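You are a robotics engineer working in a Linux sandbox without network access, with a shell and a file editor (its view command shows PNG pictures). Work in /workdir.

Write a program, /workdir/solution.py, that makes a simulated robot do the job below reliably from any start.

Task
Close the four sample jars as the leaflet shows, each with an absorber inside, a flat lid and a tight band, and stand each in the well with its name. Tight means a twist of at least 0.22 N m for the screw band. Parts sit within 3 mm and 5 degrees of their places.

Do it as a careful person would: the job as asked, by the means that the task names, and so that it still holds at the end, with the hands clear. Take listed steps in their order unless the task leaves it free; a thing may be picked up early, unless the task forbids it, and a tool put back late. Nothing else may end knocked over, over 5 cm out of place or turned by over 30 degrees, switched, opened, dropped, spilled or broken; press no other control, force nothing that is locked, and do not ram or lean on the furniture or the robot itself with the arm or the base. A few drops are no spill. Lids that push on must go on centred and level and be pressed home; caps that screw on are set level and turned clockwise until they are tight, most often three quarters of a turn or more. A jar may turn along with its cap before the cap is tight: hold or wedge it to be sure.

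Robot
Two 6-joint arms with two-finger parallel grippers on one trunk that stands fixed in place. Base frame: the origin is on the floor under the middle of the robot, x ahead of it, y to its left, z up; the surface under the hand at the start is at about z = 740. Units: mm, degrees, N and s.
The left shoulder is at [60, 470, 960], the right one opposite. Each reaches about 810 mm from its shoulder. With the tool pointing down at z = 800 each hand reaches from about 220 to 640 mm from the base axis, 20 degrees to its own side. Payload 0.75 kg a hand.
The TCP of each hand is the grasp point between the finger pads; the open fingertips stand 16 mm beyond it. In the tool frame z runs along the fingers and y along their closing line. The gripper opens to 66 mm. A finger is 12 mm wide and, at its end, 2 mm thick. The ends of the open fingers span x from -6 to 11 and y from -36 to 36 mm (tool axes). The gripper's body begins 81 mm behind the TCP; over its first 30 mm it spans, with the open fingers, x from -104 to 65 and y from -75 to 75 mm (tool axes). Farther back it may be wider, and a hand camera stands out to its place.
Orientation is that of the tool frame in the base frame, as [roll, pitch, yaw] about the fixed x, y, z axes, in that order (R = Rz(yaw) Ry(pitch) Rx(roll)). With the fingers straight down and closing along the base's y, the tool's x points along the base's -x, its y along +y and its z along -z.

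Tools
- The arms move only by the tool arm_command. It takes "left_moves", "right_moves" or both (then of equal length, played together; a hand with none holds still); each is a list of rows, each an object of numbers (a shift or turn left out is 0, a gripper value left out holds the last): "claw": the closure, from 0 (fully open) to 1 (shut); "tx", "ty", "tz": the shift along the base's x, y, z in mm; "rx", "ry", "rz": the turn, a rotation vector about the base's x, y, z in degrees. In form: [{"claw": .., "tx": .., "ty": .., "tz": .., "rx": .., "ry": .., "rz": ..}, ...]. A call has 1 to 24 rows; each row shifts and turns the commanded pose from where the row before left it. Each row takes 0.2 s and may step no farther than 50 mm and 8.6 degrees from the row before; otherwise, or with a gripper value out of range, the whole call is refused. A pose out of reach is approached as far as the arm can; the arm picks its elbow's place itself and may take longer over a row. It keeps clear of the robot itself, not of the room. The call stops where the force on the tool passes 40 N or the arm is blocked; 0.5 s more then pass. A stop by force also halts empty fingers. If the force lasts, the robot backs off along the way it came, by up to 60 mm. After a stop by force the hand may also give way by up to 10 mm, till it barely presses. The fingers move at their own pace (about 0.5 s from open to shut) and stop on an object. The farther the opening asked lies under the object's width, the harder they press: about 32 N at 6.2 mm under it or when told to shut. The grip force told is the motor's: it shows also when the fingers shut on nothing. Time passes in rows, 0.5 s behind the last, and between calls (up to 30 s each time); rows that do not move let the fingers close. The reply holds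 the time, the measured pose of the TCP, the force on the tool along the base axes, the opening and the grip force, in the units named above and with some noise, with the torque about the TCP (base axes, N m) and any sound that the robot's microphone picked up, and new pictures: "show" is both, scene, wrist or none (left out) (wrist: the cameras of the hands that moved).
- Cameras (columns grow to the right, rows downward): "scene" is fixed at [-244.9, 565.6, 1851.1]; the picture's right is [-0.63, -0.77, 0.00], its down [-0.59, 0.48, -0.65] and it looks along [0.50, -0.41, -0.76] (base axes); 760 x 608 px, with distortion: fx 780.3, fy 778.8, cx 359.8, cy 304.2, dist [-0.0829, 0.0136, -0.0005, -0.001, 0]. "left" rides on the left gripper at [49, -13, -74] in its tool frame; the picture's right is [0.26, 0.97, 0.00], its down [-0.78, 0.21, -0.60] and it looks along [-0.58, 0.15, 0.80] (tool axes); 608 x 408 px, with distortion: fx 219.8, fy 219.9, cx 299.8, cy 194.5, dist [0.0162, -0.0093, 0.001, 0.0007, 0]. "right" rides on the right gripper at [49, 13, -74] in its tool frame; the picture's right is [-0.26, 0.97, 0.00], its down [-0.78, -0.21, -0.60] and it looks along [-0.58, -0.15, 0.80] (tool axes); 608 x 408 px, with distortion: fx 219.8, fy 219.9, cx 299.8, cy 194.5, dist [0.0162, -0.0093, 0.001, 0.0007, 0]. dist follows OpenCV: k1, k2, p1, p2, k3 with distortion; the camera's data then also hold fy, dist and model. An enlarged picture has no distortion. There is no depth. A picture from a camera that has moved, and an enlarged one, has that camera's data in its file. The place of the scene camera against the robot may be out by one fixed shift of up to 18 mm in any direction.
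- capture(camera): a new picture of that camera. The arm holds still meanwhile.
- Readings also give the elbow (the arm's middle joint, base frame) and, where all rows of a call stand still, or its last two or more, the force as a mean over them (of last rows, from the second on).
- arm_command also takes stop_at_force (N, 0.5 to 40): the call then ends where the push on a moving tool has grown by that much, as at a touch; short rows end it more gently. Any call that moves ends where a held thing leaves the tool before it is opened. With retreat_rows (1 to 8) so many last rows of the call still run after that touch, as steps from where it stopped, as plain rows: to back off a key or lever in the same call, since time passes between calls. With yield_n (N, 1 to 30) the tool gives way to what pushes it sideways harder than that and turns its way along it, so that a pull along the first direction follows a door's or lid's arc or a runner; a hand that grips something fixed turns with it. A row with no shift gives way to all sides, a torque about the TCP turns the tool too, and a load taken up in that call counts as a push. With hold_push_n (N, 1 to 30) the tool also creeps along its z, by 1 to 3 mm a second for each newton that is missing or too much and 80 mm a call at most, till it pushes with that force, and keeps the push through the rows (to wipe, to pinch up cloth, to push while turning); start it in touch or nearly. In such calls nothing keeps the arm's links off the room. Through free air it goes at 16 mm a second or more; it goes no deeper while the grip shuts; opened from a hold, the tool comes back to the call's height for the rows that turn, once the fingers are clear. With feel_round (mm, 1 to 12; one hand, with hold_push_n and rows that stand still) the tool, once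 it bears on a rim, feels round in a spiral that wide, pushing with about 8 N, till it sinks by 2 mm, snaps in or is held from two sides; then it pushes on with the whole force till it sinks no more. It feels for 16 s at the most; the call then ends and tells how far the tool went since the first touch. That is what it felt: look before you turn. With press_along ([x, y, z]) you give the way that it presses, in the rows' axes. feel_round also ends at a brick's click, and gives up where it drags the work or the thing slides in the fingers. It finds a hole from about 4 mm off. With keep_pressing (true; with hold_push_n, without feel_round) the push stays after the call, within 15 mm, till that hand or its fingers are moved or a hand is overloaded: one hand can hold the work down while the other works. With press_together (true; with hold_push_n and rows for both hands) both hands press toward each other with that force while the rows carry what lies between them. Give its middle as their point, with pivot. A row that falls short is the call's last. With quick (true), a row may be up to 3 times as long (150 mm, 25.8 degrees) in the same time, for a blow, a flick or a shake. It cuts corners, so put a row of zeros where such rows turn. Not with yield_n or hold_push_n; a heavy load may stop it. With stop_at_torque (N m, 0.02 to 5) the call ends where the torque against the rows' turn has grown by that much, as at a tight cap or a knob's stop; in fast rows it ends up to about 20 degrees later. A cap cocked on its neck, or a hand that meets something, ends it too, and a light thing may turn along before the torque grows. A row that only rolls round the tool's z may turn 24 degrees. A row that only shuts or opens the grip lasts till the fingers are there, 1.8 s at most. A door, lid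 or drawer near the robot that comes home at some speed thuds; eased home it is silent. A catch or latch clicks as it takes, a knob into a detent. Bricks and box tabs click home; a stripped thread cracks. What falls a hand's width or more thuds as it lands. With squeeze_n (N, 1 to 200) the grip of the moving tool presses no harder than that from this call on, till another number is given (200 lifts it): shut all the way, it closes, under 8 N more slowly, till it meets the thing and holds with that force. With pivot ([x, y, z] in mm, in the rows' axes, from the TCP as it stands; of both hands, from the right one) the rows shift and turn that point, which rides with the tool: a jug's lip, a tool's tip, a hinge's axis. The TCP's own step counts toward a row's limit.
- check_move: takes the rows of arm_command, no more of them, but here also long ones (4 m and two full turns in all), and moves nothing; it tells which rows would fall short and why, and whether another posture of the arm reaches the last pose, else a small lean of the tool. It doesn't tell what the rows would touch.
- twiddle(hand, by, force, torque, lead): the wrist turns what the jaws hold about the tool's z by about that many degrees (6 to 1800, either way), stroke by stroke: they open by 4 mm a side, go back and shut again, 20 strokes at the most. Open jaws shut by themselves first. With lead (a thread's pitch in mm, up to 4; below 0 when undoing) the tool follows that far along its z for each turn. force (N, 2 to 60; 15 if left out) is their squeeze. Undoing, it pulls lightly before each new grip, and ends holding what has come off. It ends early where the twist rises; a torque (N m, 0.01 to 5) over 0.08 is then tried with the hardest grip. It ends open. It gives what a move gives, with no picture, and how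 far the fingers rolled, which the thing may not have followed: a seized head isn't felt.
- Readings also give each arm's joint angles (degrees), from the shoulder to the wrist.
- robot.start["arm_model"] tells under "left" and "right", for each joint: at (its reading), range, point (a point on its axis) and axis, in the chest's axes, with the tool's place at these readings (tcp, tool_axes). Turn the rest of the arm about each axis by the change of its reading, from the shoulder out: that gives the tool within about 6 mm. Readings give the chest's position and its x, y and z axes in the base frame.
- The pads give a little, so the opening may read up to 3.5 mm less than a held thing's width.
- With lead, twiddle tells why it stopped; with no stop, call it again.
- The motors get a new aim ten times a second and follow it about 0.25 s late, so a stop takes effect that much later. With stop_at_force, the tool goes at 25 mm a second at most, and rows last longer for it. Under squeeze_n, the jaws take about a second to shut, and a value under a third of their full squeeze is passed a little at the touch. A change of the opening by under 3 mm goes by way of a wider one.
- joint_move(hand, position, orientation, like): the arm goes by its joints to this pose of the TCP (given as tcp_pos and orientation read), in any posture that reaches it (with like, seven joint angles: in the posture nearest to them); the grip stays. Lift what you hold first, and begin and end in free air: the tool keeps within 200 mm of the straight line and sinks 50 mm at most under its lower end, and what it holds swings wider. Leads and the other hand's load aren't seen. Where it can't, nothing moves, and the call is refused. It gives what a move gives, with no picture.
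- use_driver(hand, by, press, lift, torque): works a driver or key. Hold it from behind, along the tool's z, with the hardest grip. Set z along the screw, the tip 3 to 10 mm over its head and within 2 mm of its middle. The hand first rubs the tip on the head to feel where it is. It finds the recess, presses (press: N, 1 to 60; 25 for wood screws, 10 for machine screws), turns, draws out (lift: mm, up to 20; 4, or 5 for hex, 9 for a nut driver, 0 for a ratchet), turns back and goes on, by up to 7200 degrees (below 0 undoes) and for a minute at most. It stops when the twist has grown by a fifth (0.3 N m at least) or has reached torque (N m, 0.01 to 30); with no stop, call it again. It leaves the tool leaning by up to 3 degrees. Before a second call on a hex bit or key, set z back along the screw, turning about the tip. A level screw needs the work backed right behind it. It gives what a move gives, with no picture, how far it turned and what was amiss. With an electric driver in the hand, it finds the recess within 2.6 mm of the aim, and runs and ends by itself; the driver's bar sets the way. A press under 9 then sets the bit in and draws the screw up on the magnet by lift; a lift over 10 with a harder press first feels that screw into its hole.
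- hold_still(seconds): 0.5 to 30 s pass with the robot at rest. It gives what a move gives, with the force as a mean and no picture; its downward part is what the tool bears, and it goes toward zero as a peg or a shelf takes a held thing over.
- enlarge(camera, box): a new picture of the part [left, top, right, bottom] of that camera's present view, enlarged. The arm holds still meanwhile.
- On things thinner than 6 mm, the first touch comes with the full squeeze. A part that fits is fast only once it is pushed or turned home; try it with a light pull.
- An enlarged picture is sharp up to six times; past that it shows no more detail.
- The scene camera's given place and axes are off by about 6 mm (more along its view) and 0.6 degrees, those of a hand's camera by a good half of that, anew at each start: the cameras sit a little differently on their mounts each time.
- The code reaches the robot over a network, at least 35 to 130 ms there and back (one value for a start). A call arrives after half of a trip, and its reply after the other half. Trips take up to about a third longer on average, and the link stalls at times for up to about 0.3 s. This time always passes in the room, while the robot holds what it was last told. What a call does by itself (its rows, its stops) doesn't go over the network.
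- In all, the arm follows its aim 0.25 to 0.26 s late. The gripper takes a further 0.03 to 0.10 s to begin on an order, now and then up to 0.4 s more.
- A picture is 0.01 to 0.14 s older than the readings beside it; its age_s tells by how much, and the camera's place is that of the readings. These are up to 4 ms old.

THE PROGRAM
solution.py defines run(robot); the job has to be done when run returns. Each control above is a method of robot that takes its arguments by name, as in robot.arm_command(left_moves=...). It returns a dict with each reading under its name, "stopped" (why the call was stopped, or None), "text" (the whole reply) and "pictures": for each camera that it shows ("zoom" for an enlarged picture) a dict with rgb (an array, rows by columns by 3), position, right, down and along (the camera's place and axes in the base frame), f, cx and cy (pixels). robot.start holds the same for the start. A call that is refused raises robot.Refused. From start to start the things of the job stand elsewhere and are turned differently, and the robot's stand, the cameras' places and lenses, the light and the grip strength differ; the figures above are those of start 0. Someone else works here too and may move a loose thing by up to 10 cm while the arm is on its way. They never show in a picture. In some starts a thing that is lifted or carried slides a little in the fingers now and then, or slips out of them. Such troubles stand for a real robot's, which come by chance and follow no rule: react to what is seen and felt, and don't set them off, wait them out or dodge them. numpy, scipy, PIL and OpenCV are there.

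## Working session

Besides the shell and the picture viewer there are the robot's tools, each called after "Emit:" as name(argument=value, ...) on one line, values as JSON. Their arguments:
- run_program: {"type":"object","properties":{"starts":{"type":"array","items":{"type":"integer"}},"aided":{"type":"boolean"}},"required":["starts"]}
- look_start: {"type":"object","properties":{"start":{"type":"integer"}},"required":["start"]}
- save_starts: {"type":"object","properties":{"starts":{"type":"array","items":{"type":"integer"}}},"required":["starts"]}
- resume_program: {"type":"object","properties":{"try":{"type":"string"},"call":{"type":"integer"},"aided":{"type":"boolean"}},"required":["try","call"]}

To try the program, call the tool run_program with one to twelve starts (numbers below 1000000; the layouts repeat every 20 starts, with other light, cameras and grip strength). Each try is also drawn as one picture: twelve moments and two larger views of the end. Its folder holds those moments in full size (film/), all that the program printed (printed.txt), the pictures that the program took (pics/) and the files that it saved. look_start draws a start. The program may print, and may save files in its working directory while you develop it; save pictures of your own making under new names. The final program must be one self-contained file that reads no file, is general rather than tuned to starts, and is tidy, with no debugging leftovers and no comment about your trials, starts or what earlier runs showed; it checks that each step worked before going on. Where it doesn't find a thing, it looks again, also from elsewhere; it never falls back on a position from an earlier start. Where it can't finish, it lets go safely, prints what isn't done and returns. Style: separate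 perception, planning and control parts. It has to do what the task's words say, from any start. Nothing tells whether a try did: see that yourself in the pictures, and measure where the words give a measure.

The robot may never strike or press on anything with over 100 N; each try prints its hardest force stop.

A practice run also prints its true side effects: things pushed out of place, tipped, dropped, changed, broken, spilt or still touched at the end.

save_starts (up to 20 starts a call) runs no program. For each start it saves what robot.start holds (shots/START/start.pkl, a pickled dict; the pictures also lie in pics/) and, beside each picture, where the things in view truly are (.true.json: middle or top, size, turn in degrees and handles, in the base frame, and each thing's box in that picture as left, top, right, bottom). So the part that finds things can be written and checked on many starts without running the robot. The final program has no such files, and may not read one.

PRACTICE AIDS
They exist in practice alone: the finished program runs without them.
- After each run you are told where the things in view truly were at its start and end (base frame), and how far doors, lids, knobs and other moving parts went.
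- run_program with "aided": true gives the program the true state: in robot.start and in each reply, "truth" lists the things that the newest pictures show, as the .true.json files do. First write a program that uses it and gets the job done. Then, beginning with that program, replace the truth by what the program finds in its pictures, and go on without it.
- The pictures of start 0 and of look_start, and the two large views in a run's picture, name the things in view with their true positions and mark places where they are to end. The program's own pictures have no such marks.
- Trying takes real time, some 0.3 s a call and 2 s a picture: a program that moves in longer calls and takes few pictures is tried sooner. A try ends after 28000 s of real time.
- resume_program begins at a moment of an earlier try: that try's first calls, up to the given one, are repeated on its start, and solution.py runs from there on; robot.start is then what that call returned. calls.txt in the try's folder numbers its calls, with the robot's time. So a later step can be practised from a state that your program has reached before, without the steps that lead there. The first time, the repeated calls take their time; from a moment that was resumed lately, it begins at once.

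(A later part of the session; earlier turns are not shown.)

```bash
cd /workdir; cat src/e_control.py
```

```text
# ========================================================================= control

# How far the aim must lead each joint to turn it down (row 0) or up (row 1) against friction and
# sag, with the wrist 500 mm out, and what each further mm adds.
LEAD = np.array([[-0.13, -2.62, -0.8, -0.15, -0.08, -0.2], [0.13, -0.2, -0.28, 0.15, 0.28, 0.27]])
LEAD_GROWTH = np.array([[0, -0.0043, -0.0004, 0, 0, 0], [0, -0.0013, -0.002, 0, 0, 0]])


class Setback(Exception):
    """Something went wrong that another try may mend."""


class Arm:
    """One arm. Poses given to it and told by it are true poses in the base frame."""

    def __init__(self, robot, hand, body):
        self.robot, self.hand, self.body, self.chain = robot, hand, body, body.chain
        self.bias, self.way = np.zeros(6), np.zeros(6, int)
        self.read(robot.start)
        self.aim, self.aim_known = self.read_pose, False
        self.held = None  # the thing between the fingers, in the tool frame
        self.opening = OPEN  # how far the fingers were last opened

    def read(self, reply):
        self.read_pose = pose(reply[self.hand + "_tcp_pos"], from_rpy(reply[self.hand + "_orientation"]))
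        self.q = self.chain.inverse(self.read_pose)
        self.width = reply[self.hand + "_width"]
        self.force = np.array(reply[self.hand + "_ft_force"])
        self.torque = np.array(reply[self.hand + "_ft_torque"])
        self.reply = reply

    def call(self, control, **arguments):
        try:
            return getattr(self.robot, control)(**arguments)
        except self.robot.Refused as refusal:
            raise Setback(f"{control} was refused: {refusal}") from None

    @property
    def pose(self):
        return self.body.tool(self.q)

    def leads(self, q):
        wrist = apply(self.chain.forward(q), self.chain.wrist_in_tool) - self.chain.shoulder
        return LEAD + LEAD_GROWTH * (norm(wrist[:2]) - 500) + self.bias

    def reset_aim(self):
        """Set the robot's commanded pose outright, which rows alone only shift. In free air only."""
        self.aim = self.chain.forward(self.q + self.leads(self.q).mean(0))
        self.read(self.call("joint_move", hand=self.hand, position=self.aim[:3, 3].tolist(),
                            orientation=to_rpy(self.aim[:3, :3]).tolist(), like=np.insert(self.q, 2, 0).tolist()))
        self.aim_known = True

    def send(self, aims, width=None, rest=0, **options):
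        """Play a list of aims (poses as read), then rest rows."""
        rows, last = [], self.aim
        for aim in aims:
            shift, turn = aim[:3, 3] - last[:3, 3], rotvec(aim[:3, :3] @ last[:3, :3].T)
            parts = int(max(norm(shift) / 48, norm(turn) / 8.4)) + 1
            step = np.r_[shift, turn] / parts
            rows += [dict(zip(("tx", "ty", "tz", "rx", "ry", "rz"), step.tolist())) for _ in range(parts)]
            last = aim
        rows += [{"tz": 0.0} for _ in range(rest)]
        if width is not None:
            rows[0]["claw"] = float(np.clip(1 - width / OPEN, 0, 1))
        for first in range(0, len(rows), 24):
            self.read(self.call("arm_command", **{self.hand + "_moves": rows[first:first + 24]}, **options))
            if self.reply["stopped"]:
                self.aim, self.aim_known = self.read_pose, False
                raise Setback(f"the {self.hand} arm stopped: {self.reply['stopped']}")
        self.aim = last

    def follow(self, path, learn=True):
        """Take the joints along path, the aim leading each by its friction."""
        path = np.vstack([self.q, path])
        aims, stands = [], self.q.copy()
        for k in range(1, len(path)):
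            ahead = path[min(k + 1, len(path) - 1)] - stands
            moves = np.abs(ahead) > 0.04
            self.way = np.where(moves, np.sign(ahead), self.way).astype(int)
            stands = np.where(moves, path[k], stands)
            down, up = self.leads(path[k])
            aims.append(self.chain.forward(path[k] + (up + down) / 2 + self.way * (up - down) / 2))
        self.send(aims, rest=1)
        if learn:
            self.bias += 0.25 * np.clip(path[-1] - self.q, -0.5, 0.5)

    @staticmethod
    def eased(rows):
        """Fractions of the way for each row, slow at both ends."""
        speeds = np.minimum(1.0, np.minimum(np.arange(1, rows + 3), np.arange(rows + 2, 0, -1)) / 3.0)
        return np.cumsum(speeds) / speeds.sum()

    def move(self, target, step=35.0):
        """Go to target through free air by the joints, about step mm a row."""
        if not self.aim_known:
            self.reset_aim()
        goal = self.body.joints(target)
        rows = max(norm(target[:3, 3] - self.pose[:3, 3]) / step, np.abs(goal - self.q).max() / 7.0)
        self.follow([self.q + f * (goal - self.q) for f in self.eased(int(rows) + 1)])

    def slide(self, target, step=8.0, learn=True):
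        """Go to target in a straight line, about step mm a row. learn: nothing is touched on the way."""
        now = self.pose
        shift, turn = target[:3, 3] - now[:3, 3], rotvec(target[:3, :3] @ now[:3, :3].T)
        fractions = self.eased(int(max(norm(shift) / step, norm(turn) / 5.0)) + 1)
        self.follow([self.body.joints(pose(now[:3, 3] + f * shift, rot(f * turn) @ now[:3, :3])) for f in fractions], learn)

    def rise(self, height):
        """Draw the hand straight up from whatever it is at."""
        if self.aim_known:
            self.slide(drawn_in(self.body, shifted(self.pose, height * UP), 598.0), learn=False)
        else:
            self.send([shifted(self.aim, height * UP * k / 8) for k in range(1, 9)], rest=1)
            self.reset_aim()

    def travel(self, goal, relief):
        """Go to goal over everything on the table."""
        solid = np.vstack([hand_points(self.width)] + ([self.held.hull()] if self.held else []))
        route = plan_route(self.body, relief, self.pose, goal, solid)
        if not self.aim_known:
            self.reset_aim()
        if norm((route[0] - self.pose)[:3, 3]) > 4:
            self.slide(route[0], step=20.0)
        for T in route[1:]:
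            self.move(T)
        if route[-1] is not goal:
            self.slide(goal, step=15.0)

    def creep(self, change):
        """Add change to the joints' aims in rows so short that the arm does not shake."""
        down, up = self.leads(self.q)
        way = np.where(change != 0, np.sign(change), self.way).astype(int)
        start = self.chain.inverse(self.aim)
        change = change + 0.4 * (way - self.way) * (up - down)
        rows = int(norm(self.chain.forward(start + change)[:3, 3] - self.aim[:3, 3]) / 0.5) + 1
        self.way = way
        self.send([self.chain.forward(start + change * k / rows) for k in range(1, rows + 1)])

    def slopes(self, point):
        """How far a point of the tool moves for a degree of each joint."""
        return np.transpose([apply(self.body.tool(self.q + turn), point) for turn in np.eye(6) * 0.01]
                            - apply(self.pose, point)) / 0.01

    def settle(self):
        """Take the lead off the shoulder, so that friction holds it while other joints move."""
        if self.way[1]:
            self.send([self.chain.forward(self.chain.inverse(self.aim) - [0, 0.8 * self.way[1], 0, 0, 0, 0])])
            self.way[1] = 0

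    def trim(self, point, goal, within=0.5, tries=6, tall=np.inf):
        """Bring a point of the tool to within mm of goal across and tall mm in height, without the shoulder."""
        allowed = abs(goal[2] - apply(self.pose, point)[2]) + 4.0  # so as not to press on and on
        for _ in range(tries):
            error = goal - apply(self.pose, point)
            joints = [0, 2, 4] if abs(error[2]) > tall and allowed > 0 else [0, 4]
            if norm(error[:2]) < within and len(joints) == 2:
                break
            slopes, change = self.slopes(point)[:len(joints), joints], np.zeros(6)
            turns = np.linalg.solve(slopes.T @ slopes + 0.3 * np.eye(len(joints)), slopes.T @ error[:len(joints)])
            change[joints] = 0.85 * turns * (np.abs(turns) * np.linalg.norm(slopes, axis=0) > 0.5 * within)
            allowed -= 0.85 * abs(error[2]) * (len(joints) == 3)
            self.creep(change)

    def approach(self, T, point=(0, 0, 0), within=0.8, tall=0.8, back=4 * UP):
        """Come to T from a little way back, with a point of the tool as exactly placed as asked."""
        self.slide(shifted(T, back), step=4.0, learn=False)
        self.settle()
        self.trim(np.asarray(point, float), apply(T, point), within, 9, tall)

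    def sink(self, point, goal, within=0.45):
        """Let a point of the tool down to goal in short steps, keeping it over goal. False if it is held up."""
        lag = 0.0
        while lag < 5:
            height = apply(self.pose, point)[2] - goal[2]
            if height < 0.5:
                return True
            self.trim(point, goal, within, tries=3)
            step = min(height + 0.3, 2.0)
            change = self.body.joints(shifted(self.pose, -step * UP)) - self.q
            self.creep(change * (np.abs(change) > 0.02))
            lag = max(0.0, lag + step - height + apply(self.pose, point)[2] - goal[2])
        return False

    def feel_round(self, width):
        """Press down and feel in a spiral for the way in."""
        self.read(self.call("arm_command", **{self.hand + "_moves": [{"tz": 0.0}] * 4}, hold_push_n=6,
                            feel_round=width, press_along=(-UP).tolist()))
        self.aim, self.aim_known = self.read_pose, False

    def press(self, depth):
        """Set the aim so much deeper (or less deep) in what the hand bears on."""
        self.send([shifted(self.aim, -depth * UP * k / 4) for k in range(1, 5)], rest=1)

    def roll(self, angle, step=8.0):
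        """Turn the last joint alone, clockwise as seen from above; gives the torque against it."""
        rows = math.ceil(abs(angle) / step)
        self.send([self.aim @ pose(R=rot_z(angle * k / rows)) for k in range(1, rows + 1)])
        return self.torque[2]

    def grip(self, width, **options):
        self.opening = width or self.opening
        self.send([], width=width, rest=1, **options)
        return self.width

    def look(self, target=None, half=None):
        """A picture from the hand's camera; with a target, one enlarged to half mm round it."""
        lens, camera = self.body.lens, self.body.camera(self.q)
        if half is None:
            reply = self.call("capture", camera=self.hand)
        else:
            local = apply(inv(camera), target)
            size = np.minimum(half * lens.focal[0] / max(local[2], 30.0) * lens.size / lens.size[1], lens.size / 2 - 1)
            middle = np.clip(lens.project(local), size, lens.size - 1 - size)
            reply = self.call("enlarge", camera=self.hand, box=np.r_[middle - size, middle + size].astype(int).tolist())
        picture = next(iter(reply["pictures"].values()))
        view = View(picture, self.body.camera(self.q) @ inv(self.read_pose @ self.body.stated_mount) @ stated_camera(picture))
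        for hull in finger_hulls(self.width):
            view.hide(apply(self.pose, hull), 1.0)
        if self.held and target is None:
            view.hide(apply(self.pose, self.held.hull()), 1.5)
        return view
```

```bash
cd /workdir; cat src/b_perception.py
```

```text
# ====================================================================== perception

TABLE_Z, BOARD_Z, HOLDER_Z, PLATFORM_Z = 740.0, 755.0, 766.0, 830.0
HOLDER_SIZE = (180.0, 190.0, 26.0)
WELL_RADIUS = 28.85
WELLS = {"tomato": (-46.0, 52.0), "spinach": (46.0, 52.0), "pumpkin": (-46.0, -36.0), "beet": (46.0, -36.0)}
LABEL_SIZE, LABEL_BELOW = (56.0, 16.0), 41.5
# The step in log red, green and blue from the holder's wood to each label.
LABEL_STEP = {"tomato": (0.15, -0.65, -0.35), "spinach": (-0.8, -0.1, -0.25),
              "pumpkin": (0.25, 0.15, -0.4), "beet": (-0.55, -0.8, 0.1)}
TIP_Z, PAD_X = 16.0, 3.5  # the fingertips' ends and the pads' middle, in the tool frame
LIGHTER, DARKER, ANY = unit([1, 1, 1]), -unit([1, 1, 1]), np.zeros(3)


class View:
    """A picture and its camera. Points to project are given in the base frame."""

    def __init__(self, picture, camera=None):
        self.rgb = np.asarray(picture["rgb"])
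        self.size = np.array(self.rgb.shape[1::-1])
        self.focal = np.array([picture["f"], picture.get("fy", picture["f"])])
        self.centre = np.array([picture["cx"], picture["cy"]])
        self.dist = np.array(picture.get("dist", np.zeros(5)), float)
        self.camera = stated_camera(picture) if camera is None else camera
        self.log = np.log(cv2.GaussianBlur(self.rgb.astype(np.float32), (0, 0), 0.7) + 10)
        self.free = np.ones(self.rgb.shape[:2], np.uint8)

    def local(self, points):
        return apply(inv(self.camera), points)

    def project(self, points):
        p = self.local(points)
        depth = np.maximum(p[..., 2], 1e-3)
        x, y = p[..., 0] / depth, p[..., 1] / depth
        if self.dist.any():
            k1, k2, p1, p2, k3 = self.dist
            r2 = np.minimum(x * x + y * y, 3.2)
            gain = 1 + r2 * (k1 + r2 * (k2 + r2 * k3))
            x, y = (x * gain + 2 * p1 * x * y + p2 * (r2 + 2 * x * x),
                    y * gain + 2 * p2 * x * y + p1 * (r2 + 2 * y * y))
        return np.clip(np.stack([x, y], -1) * self.focal + self.centre, -1e4, 1e4)

    def scale(self, point):
        """Pixels per mm at a point."""
        return self.focal[0] / max(self.local(point)[2], 10.0)

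    def sample(self, image, pixels):
        pixels = pixels.astype(np.float32)
        return cv2.remap(image, pixels[..., 0], pixels[..., 1], cv2.INTER_LINEAR, borderMode=cv2.BORDER_REPLICATE)

    def shows(self, pixels):
        """Which pixels lie in the picture and clear of the fingers."""
        inside = ((pixels > 2) & (pixels < self.size - 3)).all(-1)
        at = np.clip(np.rint(pixels).astype(int), 0, self.size - 1)
        return inside & (self.free[at[..., 1], at[..., 0]] > 0)

    def hide(self, points, margin=0.0):
        """Mark the convex hull of these points, and margin mm around it, as hidden."""
        hull = cv2.convexHull(np.rint(self.project(points)).astype(np.int32))
        cv2.fillConvexPoly(self.free, hull, 0)
        if margin:
            cv2.polylines(self.free, [hull], True, 0, int(2 * margin * self.scale(np.mean(points, 0))) + 1)

    def ground(self, centre, half, cell):
        """The level plane through centre as a map: its points, their log colours, and which are seen."""
        steps = np.arange(-int(half / cell), int(half / cell) + 1) * cell
        points = np.stack(np.broadcast_arrays(centre[0] + steps[None], centre[1] + steps[:, None], centre[2]), -1)
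        pixels = self.project(points)
        blur = np.clip(0.4 * cell * self.focal[0] / norm(centre - self.camera[:3, 3]), 0.3, 4.0)
        colours = self.sample(cv2.GaussianBlur(self.log, (0, 0), blur), pixels)
        return points, colours, self.shows(pixels) & (self.local(points)[..., 2] > 10)


def stated_camera(picture):
    return pose(picture["position"], orthonormal(np.transpose([picture[k] for k in ("right", "down", "along")])))


def chroma(colours):
    """Red against green and green against blue, from log colours."""
    return np.stack([colours[..., 0] - colours[..., 1], colours[..., 1] - colours[..., 2]], -1)


# An outline is an array with a row for each of its points: the point, the direction of the
# edge there, the direction out of the shape, and the colour step expected on the way out.

def line_outline(a, b, out, step, gap=3.0):
    a, b = np.asarray(a, float), np.asarray(b, float)
    return np.array([np.r_[a + f * (b - a), unit(b - a), out, step]
                     for f in np.linspace(0, 1, max(2, int(norm(b - a) / gap)))])


def circle_outline(centre, radius, step, count=60):
    angles = np.arange(count) * 2 * np.pi / count
    out = np.c_[np.cos(angles), np.sin(angles), 0 * angles]
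    return np.c_[np.asarray(centre) + radius * out, np.cross(UP, out), out, np.tile(step, (count, 1))]


def box_outline(centre, size, step, gap=3.0, corner=1.5):
    sides = []
    for out in np.array([[1.0, 0, 0], [-1, 0, 0], [0, 1, 0], [0, -1, 0]]):
        along = np.cross(UP, out)
        middle = np.asarray(centre) + out * (np.abs(out[:2]) @ size[:2]) / 2
        half = along * (np.abs(along[:2]) @ size[:2] / 2 - corner)
        sides.append(line_outline(middle - half, middle + half, out, step, gap))
    return np.vstack(sides)


def holder_outline():
    parts = [box_outline((0, 0, 0), HOLDER_SIZE, ANY, gap=5.0, corner=10.0)]
    for name, (x, y) in WELLS.items():
        parts.append(circle_outline((x, y, 0), WELL_RADIUS, LIGHTER))
        parts.append(box_outline((x, y - LABEL_BELOW, 0), LABEL_SIZE, -unit(LABEL_STEP[name])))
    return np.vstack(parts)


def finger_outline(width):
    """The edges of both fingertips that the hand's camera sees against the room, in the tool frame."""
    parts = []
    for side in (-1, 1):
        def at(x, y, z):
            return np.array([x, side * (width / 2 + y), z])
        parts += [line_outline(at(0.0, 0, TIP_Z), at(7.7, 0, TIP_Z), UP, LIGHTER, 0.5),
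                  line_outline(at(-2.4, 0.4, 14.5), at(-9.2, 2.2, -5), (-1, 0, 0), LIGHTER, 1.0),
                  line_outline(at(8.7, 2.7, 14.5), at(12.7, 10.8, -5), (1, side, 0), LIGHTER, 1.0)]
    return np.vstack(parts)


def finger_hulls(width):
    """Corner points round each finger, in the tool frame."""
    blade = [[-2, 0, 16.5], [9.5, 0, 16.5], [8.5, 2.1, 16.5], [-20, 0, -40], [22, 0, -40], [21, 26, -40], [-20, 26, -40]]
    root = [[x, y, z] for x in (-20, 23) for y in (0, 45) for z in (-38, -60)]
    return [(np.add(corners, [0, width / 2, 0])) * [1, side, 1] for side in (-1, 1) for corners in (blade, root)]


HOLDER_OUTLINE = holder_outline()


class Fit:
    """An outline laid on a picture: its pose, and how well the picture bears it out."""

    def __init__(self, T, information, seen, good):
        self.pose, self.information, self.seen, self.good = T, information, seen, good
        self.position, self.axis = T[:3, 3], T[:3, 2]
        self.count = int(good.sum())
        self.support = good.sum() / max(seen.sum(), 1)


def find_edges(view, outline, T, reach):
    """Look across the outline, reach pixels each way, for the edge that each point belongs to."""
    points = apply(T, outline[:, :3])
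    pixels = view.project(points)
    along = view.project(points + 0.1 * outline[:, 3:6] @ T[:3, :3].T) - pixels
    along /= np.linalg.norm(along, axis=1, keepdims=True) + 1e-9
    across = along[:, ::-1] * [1, -1]
    outward = view.project(points + 0.1 * outline[:, 6:9] @ T[:3, :3].T) - pixels
    across *= np.where((outward * across).sum(1, keepdims=True) < 0, -1, 1)
    pitch = max(0.7, reach / 14)
    offsets = np.arange(-int(reach / pitch) - 3, int(reach / pitch) + 4) * pitch
    line = pixels[:, None] + offsets[None, :, None] * across[:, None]
    profile = sum(view.sample(view.log, line + side * along[:, None]) for side in (-1.5, 0, 1.5)) / 3
    change, expected = profile[:, 2:] - profile[:, :-2], outline[:, None, 9:]
    score = np.where(expected.any(2), (change * expected).sum(2), np.linalg.norm(change, axis=2))
    before, here, after, offsets = score[:, :-2], score[:, 1:-1], score[:, 2:], offsets[2:-2]
    peaks = np.where((here >= before) & (here >= after) & view.shows(line[:, 2:-2]), here, 0)
    best = np.arange(len(points)), np.argmax(np.minimum(peaks, 0.3 + 0.2 * peaks)
                                             * np.exp(-0.7 * (offsets / reach) ** 2), 1)
    bend = np.minimum(before[best] - 2 * here[best] + after[best], -1e-6)
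    offset = offsets[best[1]] + pitch * np.clip(0.5 * (before[best] - after[best]) / bend, -0.5, 0.5)
    seen = view.shows(pixels) & (view.local(points)[:, 2] > 10)
    return pixels + offset[:, None] * across, across, np.clip((peaks[best] - 0.03) / 0.1, 0, 1) * seen, seen


def fit_outline(view, outline, guess, reach, spread, prior=None):
    """Move an outline from guess onto the picture's edges, searching reach mm at first.

    spread: how far the pose may be expected from prior (the guess if left out), as shifts
    along and turns about the base's axes.
    """
    T, prior = guess.copy(), guess if prior is None else prior
    stiffness = np.diag(0.5 / np.asarray(spread, float) ** 2)
    fine = max(1.2, 0.4 * view.scale(T[:3, 3]))  # pixels within which an edge bears the outline out
    first, last = max(reach * view.scale(T[:3, 3]), 1.7 * fine), 1.7 * fine
    for reach in np.geomspace(first, last, int(np.log(first / last) / 0.4) + 2):
        hits, across, strength, seen = find_edges(view, outline, T, reach)
        for round_ in range(5):
            points = apply(T, outline[:, :3])
            error = ((hits - view.project(points)) * across).sum(1)
            local = view.local(points)
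            depth = np.maximum(local[:, 2:], 10.0)
            slope = across * view.focal / depth
            slope = np.c_[slope, -(slope * local[:, :2]).sum(1, keepdims=True) / depth] @ view.camera[:3, :3].T
            J = np.c_[slope, np.radians(np.cross(points - T[:3, 3], slope))]
            weight = strength / (1 + (error / max(0.5 * reach * 0.72 ** round_, 0.6 * fine)) ** 2) ** 2
            weight = weight * 0.25 / max(1.0, reach / 4) ** 2
            information = J.T @ (J * weight[:, None])
            back = np.r_[prior[:3, 3] - T[:3, 3], rotvec(prior[:3, :3] @ T[:3, :3].T)]
            change = np.linalg.solve(information + stiffness, J.T @ (weight * error) + stiffness @ back)
            T = pose(T[:3, 3] + change[:3], rot(change[3:]) @ T[:3, :3])
    return Fit(T, information, seen, (np.abs(error) < fine) & (strength > 0.3))


def label_template(yaw, cell):
    """What the four labels add to the colour of the wood round them, for a holder turned by yaw."""
    steps = np.arange(-int(110 / cell), int(110 / cell) + 1) * cell
    x, y = np.moveaxis(np.stack(np.meshgrid(steps, steps), -1) @ rot_z(yaw)[:2, :2], -1, 0)
    template = np.zeros(x.shape + (2,), np.float32)
    for name, (wx, wy) in WELLS.items():
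        dx, dy = np.abs(x - wx) - LABEL_SIZE[0] / 2, np.abs(y - wy + LABEL_BELOW) - LABEL_SIZE[1] / 2
        label = (dx < 0) & (dy < 0)
        around = (dx < 8) & (dy < 10) & ~label
        colour = unit(chroma(np.array(LABEL_STEP[name])))
        template[label] += colour / label.sum()
        template[around] -= colour / around.sum()
    return template


def find_holder(view, near, radius, yaws=range(0, 360, 6), tilt=0.5):
    """The holder's top (a Fit) within radius of near, or None. tilt: the camera's likely error."""
    cell = 2.5
    points, colours, seen = view.ground(np.r_[near[:2], HOLDER_Z], radius + 112, cell)
    seen &= colours.max(2) > np.log(50)
    if seen.sum() < 500:
        return None
    tint = chroma(colours)
    tint = np.where(seen[..., None], np.clip(tint - np.median(tint[seen], 0), -0.7, 0.7), 0).astype(np.float32)
    guesses = []
    for yaw in yaws:
        template = label_template(yaw, cell)
        _, score, _, (j, i) = cv2.minMaxLoc(cv2.matchTemplate(tint, template, cv2.TM_CCORR))
        guesses.append((score, pose(points[i + len(template) // 2, j + len(template) // 2], rot_z(yaw))))
    spread = [30, 30, 4 * tilt, tilt, tilt, 10]
    best = None
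    for _, guess in sorted(guesses, key=lambda g: -g[0])[:5]:
        for reach in (5.0, 10.0):
            fit = fit_outline(view, HOLDER_OUTLINE, guess, reach, spread)
            fit = fit_outline(view, HOLDER_OUTLINE, fit.pose, 4.0, spread, guess)
            if best is None or fit.count > best.count:
                best = fit
        if best.support > 0.7 and best.count > 250:
            break
    return best if best.support > 0.5 and best.count > 150 else None


def find_fingertips(view, tool, width):
    """The point midway between the fingertips in the base frame, or None."""
    fit = fit_outline(view, finger_outline(width), tool, 12.0, [6, 6, 6, 0.01, 0.01, 0.01])
    return apply(fit.pose, [0, 0, TIP_Z]) if fit.count > 0.6 * len(fit.good) else None
```

```bash
cd /workdir; cat src/b_things.py
```

```text
# A jar's origin is the middle of its filling's top; a lid's or band's the middle of its top face;
# a sachet's lies behind the middle of its stripe, with x out of the printed face. z is up through the thing.
# For each kind: its radius, and how far it reaches below and above its origin.
EXTENT = {"jar": (28.0, 34.3, 23.7), "lid": (26.2, 4.6, 0.0), "band": (29.5, 14.0, 0.0), "sachet": (15.0, 22.0, 6.0)}
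STRIPE_Z = 768.0
SEATED = {"jar": 18.3, "lid": 43.2, "band": 50.0}  # heights over a well's mouth; the band's before it is turned
# The heights at which things stand on the table or a board; their height and tilt on a board's edge.
STANDING = {"jar": (774.3, 789.3), "band": (753.7, 768.7), "lid": (768.3, 759.6, 744.6), "sachet": (STRIPE_Z,)}
LEANING = {"jar": (782.0, 25.0), "band": (763.0, 21.0)}
# Ways to come to rest beside the seat: so far aside, so much higher, and so tilted (the side it lies toward up).
ASKEW = {"jar": [(3, 0, 0), (4, 3, 7), (8, 7, 12)],
         "lid": [(2, 0, 0), (2, -2.5, 0), (5, 2, 7.3), (2, 1.8, 4.4), (9, 2, 8)],
         "band": [(2, 0, 0), (2, -3.5, 0), (-1.5, 3, 8), (-4, 3, 9), (2, 7, 0), (-6, 3, 17), (-10, 0, 29)]}
JAR_PROFILE = [(25.2, 23.7), (28.0, 8.7), (28.0, -12.0), (28.0, -33.3)]  # radius and height
LID_PROFILE = [(26.15, 0.0), (26.15, -1.6)]
BAND_PROFILE = [(28.7, 0.0), (29.5, -13.7)]
FILLING_RADIUS, MOUTH_RADIUS, BAND_HOLE = 24.7, 22.0, 21.55
FILLING_TINT = {"tomato": (0.82, 0.35), "spinach": (-0.34, 0.63), "pumpkin": (0.36, 0.9), "beet": (0.72, -0.46)}
LID_EDGE_STEP = unit([-0.2, -0.5, -0.85])  # from a lid's face to its brown edge
BAND_TINT, WOOD_TINT, WHITE_TINT = (0.12, 0.37), (0.22, 0.35), (0.02, 0.05)


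class Thing:
    """A jar, lid, band or sachet where it was seen. Only jars have a name."""

    def __init__(self, kind, T, name=None, quality=0.0):
        self.kind, self.pose, self.name, self.quality = kind, T, name, quality
        self.position, self.axis = T[:3, 3], T[:3, 2]
        self.radius, self.below, self.above = EXTENT[kind]
        self.tilt = angle_between(self.axis, UP)
        self.top = self.position[2] + self.above + self.radius * np.sin(np.radians(self.tilt))

    def at(self, T):
        return Thing(self.kind, T, self.name, self.quality)

    def apart(self, point):
        return norm(self.position[:2] - point[:2])

    def hull(self):
        """Points round its foot and its top."""
        return apply(self.pose, [[x * self.radius, y * self.radius, z] for z in (-self.below, self.above)
                                 for x, y in circle_outline((0, 0, 0), 1.0, ANY, 12)[:, :2]])


def hide_thing(view, thing):
    """Mark what a thing covers in a picture as hidden; a band may be seen through."""
    if thing.kind != "band":
        return view.hide(thing.hull(), 1.5)
    section = np.array([[BAND_HOLE, 0, 0], [BAND_HOLE, 0, -3], [29.5, 0, 0], [29.5, 0, -14], [27, 0, -14]])
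    for turn in range(0, 360, 12):
        view.hide(apply(thing.pose, np.vstack([section @ rot_z(turn + more).T for more in (0, 12)])), 0.8)


def ray_radius(outline, eye, z):
    """How far from the axis the lines of sight to an outline's points pass the height z."""
    points = outline[:, :3]
    return np.linalg.norm((points + (eye - points) * (z - points[:, 2:]) / (eye[2] - points[:, 2:]))[:, :2], axis=1)


def silhouette(profile, eye):
    """The parts of a stack of circles that form its outer contour as seen from eye."""
    parts = []
    for radius, z in profile:
        circle = circle_outline((0, 0, z), radius, ANY, 90)
        parts.append(circle[np.all([ray_radius(circle, eye, h) > r + 0.15 for r, h in profile if h != z], 0)])
    return parts


def thing_outline(thing, view):
    eye = apply(inv(thing.pose), view.camera[:3, 3])
    if thing.kind == "lid":
        side = silhouette(LID_PROFILE, eye)[1]
        face = circle_outline((0, 0, 0), LID_PROFILE[0][0], ANY, 90)
        face[face[:, 6:8] @ unit(eye[:2]) > 0.5, 9:] = LID_EDGE_STEP
        return np.vstack([face, side[::2]])
    if thing.kind == "band":
        return np.vstack([circle_outline((0, 0, 0), r, ANY, 90) for r in (BAND_HOLE, BAND_PROFILE[0][0])]
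                         + silhouette(BAND_PROFILE, eye)[1:])
    red, blue = np.subtract(FILLING_TINT[thing.name], (0.12, 0.2)) * [1, -1]
    filling = circle_outline((0, 0, 0), FILLING_RADIUS, unit((red + blue) / 3 - np.array([red, 0, blue])), 120)
    clear = (ray_radius(filling, eye, 23.7) < MOUTH_RADIUS) & (ray_radius(filling, eye, 13.0) < MOUTH_RADIUS + 0.5)
    return np.vstack(silhouette(JAR_PROFILE, eye) + [filling[clear]])


def fit_thing(view, guess, reach, shift, tilt):
    """A round thing moved from guess onto the picture; it may be shift mm and tilt degrees off."""
    thing, spread = guess, np.r_[np.broadcast_to(shift, 3), tilt, tilt, 0.01]
    for reach in (reach, max(1.0, reach / 3)):
        fit = fit_outline(view, thing_outline(thing, view), thing.pose, reach, spread, guess.pose)
        thing = thing.at(fit.pose)
    thing.quality = fit.count / max(fit.seen.sum(), 0.6 * len(fit.seen))
    return thing


def guess_at(view, spot, z, axis, depth):
    """A thing at height z, with this axis, that would be spotted where spot is: depth mm under its origin."""
    eye = view.camera[:3, 3]
    point = eye + (spot.position - eye) * (z - depth * axis[2] - eye[2]) / (spot.position[2] - eye[2])
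    if spot.kind == "jar" and depth == 0:  # the neck hides the near side of the filling's top
        sight = unit(eye - point)
        point = point + 9.0 * (sight / max(sight @ axis, 0.6) - axis)
    return spot.at(pose(point + depth * axis, rot_between(UP, axis)))


def fit_lying(view, spot, heights, depth=0.0):
    """Fit a spotted thing: level at one of these heights, or else leaning on a board's edge."""
    best = best_of(fit_thing(view, guess_at(view, spot, z, UP, depth), 3.0, (8, 8, 2), 0.3) for z in heights)
    if best.quality > 0.85 or spot.kind not in LEANING:
        return best
    z, tilt = LEANING[spot.kind]
    guesses = [guess_at(view, spot, z, rot(rot_z(turn) @ [tilt, 0, 0])[:, 2], depth) for turn in range(0, 360, 30)]
    leaning = best_of(fit_thing(view, guess, 3.5, (8, 8, 4), 5.0) for guess in guesses)
    if leaning.quality < 0.85:
        leaning = refit(view, leaning, (8, 8, 4), 5.0) or leaning
    return leaning if leaning.tilt > 12 and leaning.quality > best.quality + 0.03 else best


def best_of(things):
    return max(things, key=lambda thing: thing.quality, default=None)


def like(colours, tint, within):
    """Where log colours have about this tint and are not black."""
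    return (np.linalg.norm(chroma(colours) - tint, axis=-1) < within) & (colours.max(-1) > np.log(45))


def is_white(colours):
    return (colours[..., 0] - colours[..., 2] < 0.3) & like(colours, WHITE_TINT, 0.3) & (colours.min(-1) > np.log(80))


def ring_kernel(inner, outer, cell):
    steps = np.arange(-int(outer / cell) - 1, int(outer / cell) + 2) * cell
    spots = steps[None] + 1j * steps[:, None]
    ring = (np.abs(spots) >= inner) & (np.abs(spots) <= outer)
    return (ring / ring.sum()).astype(np.float32), np.angle(spots)


def disc(radius, cell):
    return (ring_kernel(0, radius, cell)[0] > 0).astype(np.uint8)


def share(mask, inner, outer, cell):
    """For each cell of a map, the share of a ring round it that lies in mask."""
    return cv2.filter2D(mask.astype(np.float32), -1, ring_kernel(inner, outer, cell)[0], borderType=cv2.BORDER_CONSTANT)


def roundness(colours, seen, radius, cell):
    """For each cell of a map, how much of a circle round it runs along an edge."""
    channels = np.dstack([colours.mean(2), 2 * chroma(colours)])
    field = ((cv2.Sobel(channels, -1, 1, 0) + 1j * cv2.Sobel(channels, -1, 0, 1)) ** 2).sum(2)
    field *= cv2.erode(seen.astype(np.uint8), np.ones((3, 3))) / (np.abs(field) + (0.15 * cell) ** 2)
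    ring, angle = ring_kernel(radius - 1.2, radius + 1.2, cell)
    return sum(cv2.filter2D(part.astype(np.float32), -1, ring * wave(2 * angle), borderType=cv2.BORDER_CONSTANT)
               for part, wave in ((field.real, np.cos), (field.imag, np.sin)))


def peaks(score, points, least, most):
    """The points of a map where score peaks above least, best first."""
    found, score = [], score.copy()
    while len(found) < most and score.max() > least:
        found.append(points.reshape(-1, 3)[score.argmax()])
        score[np.linalg.norm(points - found[-1], axis=2) < 30] = 0
    return found


def map_around(view, centre, radius):
    """A level map for things within radius of centre: cell, points, colours, seen, and where to look."""
    cell = 1.5 if radius > 100 else 1.0
    points, colours, seen = view.ground(centre, radius + 32, cell)
    return cell, points, colours, seen, np.linalg.norm(points - centre, axis=2) < radius


def spot_jars(view, centre, radius, gaps=6.2):
    """Rough places of the jars near centre, from the colour of their fillings. gaps: mm of glass edges to bridge."""
    cell, points, colours, seen, near = map_around(view, centre, radius + 10)
    found = []
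    for name, tint in FILLING_TINT.items():
        mask = cv2.morphologyEx((like(colours, tint, 0.27) & seen).astype(np.uint8), cv2.MORPH_CLOSE, disc(gaps / 2, cell))
        mask = cv2.morphologyEx(mask, cv2.MORPH_OPEN, disc(9, cell))
        score = share(mask, 0, 25, cell) * near * mask
        if score.max() > 0.3:
            patches = cv2.connectedComponents(mask)[1]
            found.append(Thing("jar", pose(points[patches == patches.flat[score.argmax()]].mean(0)), name, score.max()))
    return found


def find_jars(view, centre, radius, heights=STANDING["jar"]):
    found = []
    for gaps, depth in ((0.0, 0.0), (6.2, 13.0), (6.2, 6.0)):  # by the filling's top, else by all of it
        sure = {jar.name for jar in found if jar.quality > 0.85}
        found += [fit_lying(view, spot, heights, depth) for spot in spot_jars(view, centre, radius, gaps) if spot.name not in sure]
    found = [best_of(jar for jar in found if jar.name == name) for name in WELLS]
    return [jar for jar in found if jar and jar.quality > 0.68]


def tinted(view, thing, radius, tint, within):
    """Whether the top of a thing, at this radius, has about this tint."""
    pixels = view.project(apply(thing.pose, circle_outline((0, 0, 0), radius, ANY, 24)[:, :3]))
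    pixels = pixels[view.shows(pixels)]
    return len(pixels) > 0 and like(view.sample(view.log, pixels[None]), tint, within).mean() > 0.6


def looks_right(view, thing):
    """Whether a fitted round thing has the colour of its kind."""
    if thing.kind == "jar":
        return filling_map(view, thing, 23.0)[0].sum() > 150 / 0.5 ** 2
    return tinted(view, thing, *{"lid": (22.5, WHITE_TINT, 0.2), "band": (25.2, BAND_TINT, 0.22)}[thing.kind])


def find_lids(view, centre, radius, heights=STANDING["lid"]):
    cell, points, colours, seen, near = map_around(view, centre, radius)
    score = roundness(colours, seen, 26.0, cell) * share(like(colours, WHITE_TINT, 0.2), 0, 20, cell) * near
    found = [fit_lying(view, Thing("lid", pose(point)), heights) for point in peaks(score, points, 0.25, 6)]
    return [lid for lid in found if lid.quality > 0.7 and looks_right(view, lid)]


def find_bands(view, centre, radius, heights=STANDING["band"]):
    cell, points, colours, seen, near = map_around(view, centre, radius)
    score = roundness(colours, seen, 21.6, cell) + roundness(colours, seen, 28.75, cell)
    score *= share(like(colours, BAND_TINT, 0.2), 23, 27, cell) * near / 2
    found = [fit_lying(view, Thing("band", pose(point)), heights) for point in peaks(score, points, 0.16, 6)]
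    return [band for band in found if band.quality > 0.62 and looks_right(view, band)]


def blobs(mask, points):
    """Each patch of a map's mask as its middle, its long direction, its length and its width."""
    count, labels, stats, _ = cv2.connectedComponentsWithStats(mask.astype(np.uint8))
    for label in range(1, count):
        if stats[label, cv2.CC_STAT_AREA] >= 10:
            patch = points[labels == label]
            spread, axes = np.linalg.eigh(np.cov(patch[:, :2].T))
            yield patch.mean(0), np.r_[axes[:, 1], 0], *np.sqrt(12 * np.abs(spread[::-1]))


def sachet_at(middle, along, behind=0.0):
    """An upright sachet, so many mm behind a line; its printed face is to the robot."""
    facing = cross(UP, along) * np.sign(along[1])
    return Thing("sachet", pose(middle - behind * facing, rot_z(azimuth(facing))), quality=0.8)


def spot_sachets(view, centre, radius):
    """Rough places of the sachets near centre, from the dark marks that they make on their board."""
    cell, points, colours, seen, near = map_around(view, centre, radius)
    light = colours.mean(2)
    dark = cv2.morphologyEx(light, cv2.MORPH_BLACKHAT, np.ones((int(15 / cell),) * 2)) > 0.3
    dark &= (share(is_white(colours) & seen, 20, 26, cell) > 0.6) & seen & near
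    return [sachet_at(middle, along) for middle, along, length, width in blobs(dark, points)
            if 20 < length < 42 and width < 18]


def find_sachets(view, centre, radius, heights=STANDING["sachet"]):
    """Upright sachets near centre, by the red stripe on their white face."""
    points, colours, seen = view.ground(np.r_[centre[:2], heights[0]], radius + 14, 0.4)
    red = cv2.morphologyEx(((chroma(colours)[..., 0] > 0.4) & seen).astype(np.uint8), cv2.MORPH_OPEN, np.ones((2, 2)))
    return [sachet_at(middle, along, 3.0) for middle, along, length, width in blobs(red, points)
            if 18 < length < 27 and width < 7]


FINDERS = {"jar": find_jars, "sachet": find_sachets, "lid": find_lids, "band": find_bands}


def find_near(view, kind, point, radius, name=None, heights=None):
    """The thing of this kind and name that is nearest to point, within radius, or None."""
    heights = heights or STANDING[kind]
    found = FINDERS[kind](view, np.r_[point[:2], np.mean(heights[:2])], radius, heights)
    found = [thing for thing in found if thing.name == name and thing.apart(point) < radius]
    return min(found, key=lambda thing: thing.apart(point), default=None)


def refit(view, thing, shift, tilt):
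    """A thing fitted anew where it is expected, or None if it is not there."""
    if thing.kind == "sachet":
        return find_near(view, "sachet", thing.position, 10.0)
    seen = fit_thing(view, thing, 1.5, shift, tilt)
    if seen.quality < 0.85:
        guesses = [thing.at(shifted(thing.pose, rot_z(turn) @ [3.0, 0, 0])) for turn in range(0, 360, 60)]
        seen = best_of([seen] + [fit_thing(view, guess, 2.5, shift, tilt) for guess in guesses])
    return seen if seen.quality > 0.6 else None


def find_held(view, tool, held):
    """A held round thing in the tool frame, or None. It may have slid, or swung about the closing line."""
    seen = refit(view, held.at(tool @ held.pose), 3.0, 3.0)
    if seen is None or seen.quality < 0.8:
        pads = pose([PAD_X, 0, 12])
        guesses = [held.at(shifted(tool @ pads @ pose(R=rot([0, swing, 0])) @ inv(pads) @ held.pose, -slide * UP))
                   for slide in (0, 4, 8, 12) for swing in (-24, -12, 0, 12, 24)]
        seen = best_of([seen] * bool(seen) + [fit_thing(view, guess, 3.0, 3.0, 5.0) for guess in guesses])
    return seen.at(inv(tool) @ seen.pose) if seen.quality > 0.6 else None


def find_seated(view, kind, mouth, name):
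    """The jar in a well, or the lid or band on that jar, even if it lies askew; None if there is none."""
    level = Thing(kind, pose(mouth + SEATED[kind] * UP), name if kind == "jar" else None)
    best = fit_thing(view, level, 3.0, (3, 3, 0.05 if kind == "jar" else 2), 0.05 if kind == "jar" else 0.3)
    for aside, up, tilt in ASKEW[kind]:
        if best.quality < (0.7 if kind == "jar" else 0.93):
            guesses = [level.at(pose(level.position + rot_z(turn) @ [aside, 0, up], rot(rot_z(turn) @ [0, -tilt, 0])))
                       for turn in range(0, 360, 30 if tilt else 60)]
            other = best_of(fit_thing(view, guess, 2.5, 3.0, 0.3 + abs(tilt) / 6) for guess in guesses)
            best = other if other.quality > best.quality + (0.03 if tilt else 0) else best
    return best if best.quality > 0.62 and looks_right(view, best) else None


def filling_map(view, jar, radius):
    """Where the middle of a jar's filling shows its own colour, and where another, in cells of 0.5 mm."""
    points, colours, seen = view.ground(jar.position + 4 * UP, radius, 0.5)
    middle = seen & (np.linalg.norm(points[..., :2] - jar.position[:2], axis=2) < radius)
    own = like(colours, FILLING_TINT[jar.name], 0.33)
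    return middle & own, middle & ~own


def covered_filling(view, jar):
    """The area of a jar's filling, in mm2, that something hides."""
    return filling_map(view, jar, 19.0)[1].sum() * 0.5 ** 2
```

```bash
cd /workdir; cat exp/dev.py; cat tmp/lib.py; cat tmp/rel.py; cat tmp/o.sh; cat tmp/v.py; cat src/c_calibration.py
```

```text
# ---------------------------------------------------------------- development hooks (not in the final file)
import pickle, time, traceback, inspect, io
np.set_printoptions(precision=2, suppress=True, linewidth=220)
_OUT = open('o.txt', 'w', buffering=1); _PICS = []; _T0 = time.time(); _LAST = {'n': 0}
_print = print
def log(*a): _print(*a, file=_OUT)
def print(*a):
    log('!!', *a)
    if isinstance(a[0], str) and ':' in a[0] or 'All' in str(a[0]): _print(*a)
def _where(): return '/'.join(f.function for f in inspect.stack(0)[2:9][::-1] if f.function not in ('attempt', 'w', 'work', 'run', '_run', 'look', '<module>', 'main', '_a', '_l', '<lambda>'))
def _truth(r):
    t = r.get('truth'); return [] if t is None else (t if isinstance(t, list) else t['things'])
def _near(kind, p):
    c = [k for k in _LAST.get('truth', []) if k['name'].endswith(kind)]
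    k = min(c, key=lambda k: norm(np.array(k['centre'][:2]) - p[:2]), default=None)
    return k and (k['centre'], k['yaw'], k['tilt'])
_look = Arm.look
def _l(self, target=None, half=None):
    v = _look(self, target, half); _LAST['truth'] = _truth(_LAST['reply']); pic = dict(next(iter(_LAST['reply']['pictures'].values())))
    pic['rgb'] = cv2.imencode('.jpg', np.asarray(pic['rgb']), [1, 96, cv2.IMWRITE_JPEG_SAMPLING_FACTOR, cv2.IMWRITE_JPEG_SAMPLING_FACTOR_444])[1]
    _PICS.append(dict(tag=_where(), hand=self.hand, pic=pic, camera=v.camera, tool=self.pose, width=self.width, q=self.q, truth=_LAST['truth'], target=target, held=self.held and (self.held.kind, self.held.pose, self.held.name)))
    log(f'pic {len(_PICS) - 1} t={self.reply["t"]:.0f} call={_LAST.get("n")}', _PICS[-1]['tag']); return v
Arm.look = _l
_read = Arm.read
def _r(self, reply):
    _read(self, reply)
    extra = [l for l in reply['text'].split('\n') if not l.startswith(('left_', 'right_', 'chest', 't:')) and l.strip() and 'picture' not in l and 'truth' not in l and 'camera' not in l and 'joints allow' not in l and 'so far' not in l] if _LAST['n'] > 0 else []
    if extra: log('   text', _LAST['n'], ' | '.join(extra)[:300])
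    if np.abs(self.force).max() > 34: log('   force', _LAST['n'], self.force, _where())
Arm.read = _r
def _show(t): return t and (t.kind, t.name, t.position.round(1), 'tilt', round(t.tilt, 1), 'q', round(float(t.quality), 2))
def _wrap(owner, name, after):
    f = getattr(owner, name) if owner else globals()[name]
    def w(*a, **k):
        r = f(*a, **k); after(r, *a, **k); return r
    w.__name__ = name
    setattr(owner, name, w) if owner else globals().__setitem__(name, w)
def _h(arm): return arm.held and arm.held.at(arm.pose @ arm.held.pose)
_wrap(None, 'find_near', lambda r, v, kind, p, *a, **k: log('  near', _show(r), 'TRUE', _near(kind, p)))
_wrap(None, 'find_seated', lambda r, v, kind, p, *a, **k: r and log('  seated', _show(r), 'TRUE', _near(kind, p)))
_wrap(None, 'refit', lambda r, v, t, *a, **k: log('  refit', _show(r), 'moved', r and (r.position - t.position).round(1), 'TRUE', _near(t.kind, t.position)))
_wrap(Job, 'check_hold', lambda r, s, arm, *a: log('  held', _show(_h(arm)), 'in tool', arm.held.position, 'w', arm.width))
_wrap(Scout, 'refit_holder', lambda r, s, *a: log('  holder', r and (r.position.round(1), round(azimuth(r.pose[:3, 0]), 1), r.count, round(r.support, 2)), 'TRUE', _near('holder', s.holder[:3, 3])))
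_wrap(Scout, 'calibrate', lambda r, s: log('cal', [b.errors for b in s.bodies.values()], s.holder[:3, 3]))
_wrap(Scout, 'survey', lambda r, s, *a: log('survey', *['\n    ' + str(_show(t)) for t in sorted(s.loose, key=lambda t: t.kind)]))
_wrap(Arm, 'grip', lambda r, a, w, **k: log('  grip', w, '->', r, 'at', a.pose[:3, 3], 'lean', round(angle_between(a.pose[:3, 2], -UP)), 'F', a.force, 'q', a.q.round()))
_wrap(Arm, 'trim', lambda r, a, p, g, *x, **k: log('    trim', apply(a.pose, p) - g, 'F', a.force))
_wrap(Arm, 'sink', lambda r, a, p, g, *x: log('  sink', r, apply(a.pose, p) - g))
_wrap(Arm, 'feel_round', lambda r, a, *x: log('  FEEL', a.pose[:3, 3]))
def _tr(a, kind):
    _LAST['truth'] = _truth(_LAST['reply']); r = _near(kind, a.pose[:3, 3]); return r and (r[0][2], r[1])
_wrap(Arm, 'roll', lambda r, a, *x: log('    roll', a.pose[:3, 3].round(1), 'F', a.force.round(), 'M', a.torque[2], 'w', a.width, _tr(a, 'band'), _tr(a, 'jar')))
_let_go = Job.let_go
def _lg(self, arm):
    h = _h(arm); _LAST['truth'] = _truth(_LAST['reply']); under = {'lid': 'jar', 'band': 'lid'}.get(h.kind)
    a, b = _near(h.kind, h.position), under and _near(under, h.position)
    log('  RELEASE', arm.hand, h.kind, h.position.round(2).tolist(), 'tilt', round(h.tilt, 1), 'TRUE', a, b, a and b and (np.array(a[0]) - b[0]).tolist())
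    if _PICS: _PICS[-1]['release'] = dict(tool=arm.pose, held=h.pose, kind=h.kind, truth=_LAST['truth'], holder=self.scout.holder)
    _let_go(self, arm)
Job.let_go = _lg
_attempt = Job.attempt
class _Proxy:
    def __init__(s, r): s._r = r; s.start = r.start; s.Refused = r.Refused
    def __getattr__(s, name):
        def call(**k):
            _LAST['n'] += 1; _LAST['reply'] = getattr(s._r, name)(**k); return _LAST['reply']
        return call
_run = run
def run(robot):
    try: _run(_Proxy(robot))
    except Exception: log(traceback.format_exc()); _print('CRASH', traceback.format_exc()[-400:])
    finally: pickle.dump(_PICS, open('pics.pkl', 'wb')); log('end real', round(time.time() - _T0), 'cpu', round(time.process_time()), 'calls', _LAST.get('n'), 'pics', len(_PICS))
def _a(self, step, *a, **k):
    log('=====', step.__name__, [x for x in a if isinstance(x, str)], 'call', _LAST.get('n'), 'real', round(time.time() - _T0), 'cpu', round(time.process_time()))
    return _attempt(self, step, *a, **k)
Job.attempt = _a
import pickle,glob,sys,time,json
sys.path.insert(0,'/workdir/tmp')
for f in sorted(glob.glob('/workdir/src/[a-z]_*.py')): exec(compile(open(f).read(),f,'exec'))
from sheet import sheet
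np.set_printoptions(precision=2,suppress=True,linewidth=200)
def load(run):
    P=pickle.load(open(sorted(glob.glob(f'/workdir/runs/{run}*/pics.pkl'),key=len)[0],'rb'))
    for p in P:
        if np.ndim(p['pic']['rgb'])<3: p['pic']['rgb']=cv2.imdecode(p['pic']['rgb'],1)
        v=p['view']=View(p['pic'],p['camera'])
        if p.get('tool') is not None:
            for hull in finger_hulls(p['width']): v.hide(apply(p['tool'],hull),1.0)
    return P
def draw(v,items,scale=1,base=None):
    im=cv2.resize(v.rgb,None,fx=scale,fy=scale,interpolation=cv2.INTER_CUBIC) if base is None else base
    for pts,col in items:
        for p in (v.project(pts)+.5)*scale-.5: cv2.circle(im,(int(round(p[0])),int(round(p[1]))),1,col if not isinstance(col,int) else (255,0,255),-1)
    return im
def drawfit(v,outline,f,scale=1,base=None):
    pts=apply(f.pose,outline[:,:3]); return draw(v,[(pts[f.good],(0,255,255)),(pts[~f.good&f.seen],(255,0,0))],scale,base)
import re,sys,glob,numpy as np
rows=[]
for f in sorted(glob.glob(f'/workdir/runs/{sys.argv[1]}_*/o.txt')):
    L=open(f).read().split('\n'); out=[]
    for i,l in enumerate(L):
        m=re.match(r'  RELEASE (\w+) (lid|band) \[(.*?)\] tilt (\S+) .*(\[[-\d., ]+\]|None)$',l)
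        if m:
            nxt=next((x for x in L[i+1:i+14] if x.startswith('  seated')),'')
            t=re.search(r"\('(\w+)'.*'tilt', ([\d.]+)",nxt); ok=bool(t and t[1]==m[2] and float(t[2])<2.8)
            d=eval(m[5]); p=np.array(eval(m[3])); b=np.arctan2(p[1]-(470 if m[1]=='left' else -470),p[0]-60)
            if d and abs(d[0])<6 and abs(d[1])<6:
                r=d[0]*np.cos(b)+d[1]*np.sin(b); s=-d[0]*np.sin(b)+d[1]*np.cos(b); rows.append((m[1]=='left',m[2]=='band',r,s,d[2],ok)); out.append(f"{m[1][0].upper() if m[1]=='left' else ''}{m[2][0]}({r:.1f},{s:.1f},{d[2]:.0f}){'' if ok else 'X'}")
            else: out.append(m[2][0]+'?'+('' if ok else 'X'))
    print(f.split('/')[-2][-3:],' '.join(out))
R=np.array(rows,float)
for l in (0,1):
  for b in (0,1):
    S=R[(R[:,0]==l)&(R[:,1]==b)]
    if len(S): print('left' if l else 'right','band' if b else 'lid',len(S),'mean',S[:,2:].mean(0).round(2),'sd',S[:,2:5].std(0).round(2))
#!/bin/bash
# o.sh run from-pattern [lines]
grep -v "joints allow" /workdir/runs/$1/o.txt | sed -e 's/array(//g; s/np.float64//g; s/None, //g; s/  */ /g; s/\.0,/,/g; s/\.0\]/]/g' | awk -v p="$2" 'f||$0~p{f=1;print}' | head -${3:-100} | cut -c1-200
from lib import *
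run=sys.argv[1]; idx=[int(a) for a in sys.argv[4:]]
P=load(run)
sheet([P[i]['view'].rgb for i in idx],int(sys.argv[2]),int(sys.argv[3]),labels=[f"{i} {P[i]['tag'][-32:]}" for i in idx])


# ===================================================================== calibration


class Body:
    """An arm as it truly is: its chain, the offsets of its joint readings, and its camera's mount."""

    SPREAD = np.r_[1.5, 1.0, 1.0, 4.0, 1.5, 4.0, [4.0] * 3, [0.3] * 3]

    def __init__(self, start, hand):
        self.chain = Chain(start, hand)
        self.lens = View(start["pictures"][hand], np.eye(4))
        tool = pose(start[hand + "_tcp_pos"], from_rpy(start[hand + "_orientation"]))
        self.stated_mount = inv(tool) @ stated_camera(start["pictures"][hand])
        self.set(np.zeros(12))

    def set(self, errors):
        self.errors, self.offsets = errors, errors[:6]
        self.mount = pose(self.stated_mount[:3, 3] + errors[6:9], rot(errors[9:]) @ self.stated_mount[:3, :3])

    def tool(self, q):
        return self.chain.forward(q + self.offsets)

    def camera(self, q):
        return self.tool(q) @ self.mount

    def joints(self, T):
        return self.chain.inverse(T) - self.offsets


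class Calibration:
    """Fits both bodies, and the holder's place, to sightings of the holder and of the fingertips."""

    def __init__(self, bodies):
        self.bodies = bodies
        self.sightings, self.fingertips, self.places = [], [], []

    def holder(self, place=-1):
        x, y, yaw = self.places[place]
        return pose((x, y, HOLDER_Z), rot_z(yaw))

    def add_fingertips(self, hand, view, tips):
        self.fingertips.append((hand, view.local(tips)))

    def add_holder(self, hand, q, view, fit, moved):
        """moved: the holder does not stand where it stood at the sighting before."""
        if moved or not self.places:
            self.places.append(np.r_[fit.position[:2], azimuth(fit.pose[:3, 0])])
        floor = np.diag([0.3] * 3 + [0.08] * 3) ** 2
        whiten = np.linalg.cholesky(np.linalg.inv(np.linalg.inv(fit.information + 1e-4 * np.eye(6)) + floor)).T
        self.sightings.append((hand, q, inv(view.camera) @ fit.pose, whiten, len(self.places) - 1))

    def residuals(self, x):
        for k, hand in enumerate(HANDS):
            self.bodies[hand].set(x[12 * k:12 * k + 12])
        self.places = list(x[24:].reshape(-1, 3))
        parts = [x[:24] / np.tile(Body.SPREAD, 2)]
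        for hand, tips in self.fingertips:
            parts.append((apply(self.bodies[hand].mount, tips) - [0, 0, TIP_Z]) / [0.25, 0.2, 0.4])
        for hand, q, relative, whiten, place in self.sightings:
            seen, holder = self.bodies[hand].camera(q) @ relative, self.holder(place)
            parts.append(whiten @ np.r_[seen[:3, 3] - holder[:3, 3], rotvec(seen[:3, :3] @ holder[:3, :3].T)])
        return np.concatenate(parts)

    def solve(self):
        """Fit all; gives each holder sighting's misfit in units of its expected error."""
        x = np.concatenate([self.bodies[hand].errors for hand in HANDS] + self.places)
        x = least_squares(self.residuals, x, loss="soft_l1", f_scale=2.0, x_scale="jac", max_nfev=25).x
        misfit = self.residuals(x)[24 + 3 * len(self.fingertips):]
        return np.sqrt((misfit.reshape(-1, 6) ** 2).mean(1))
```

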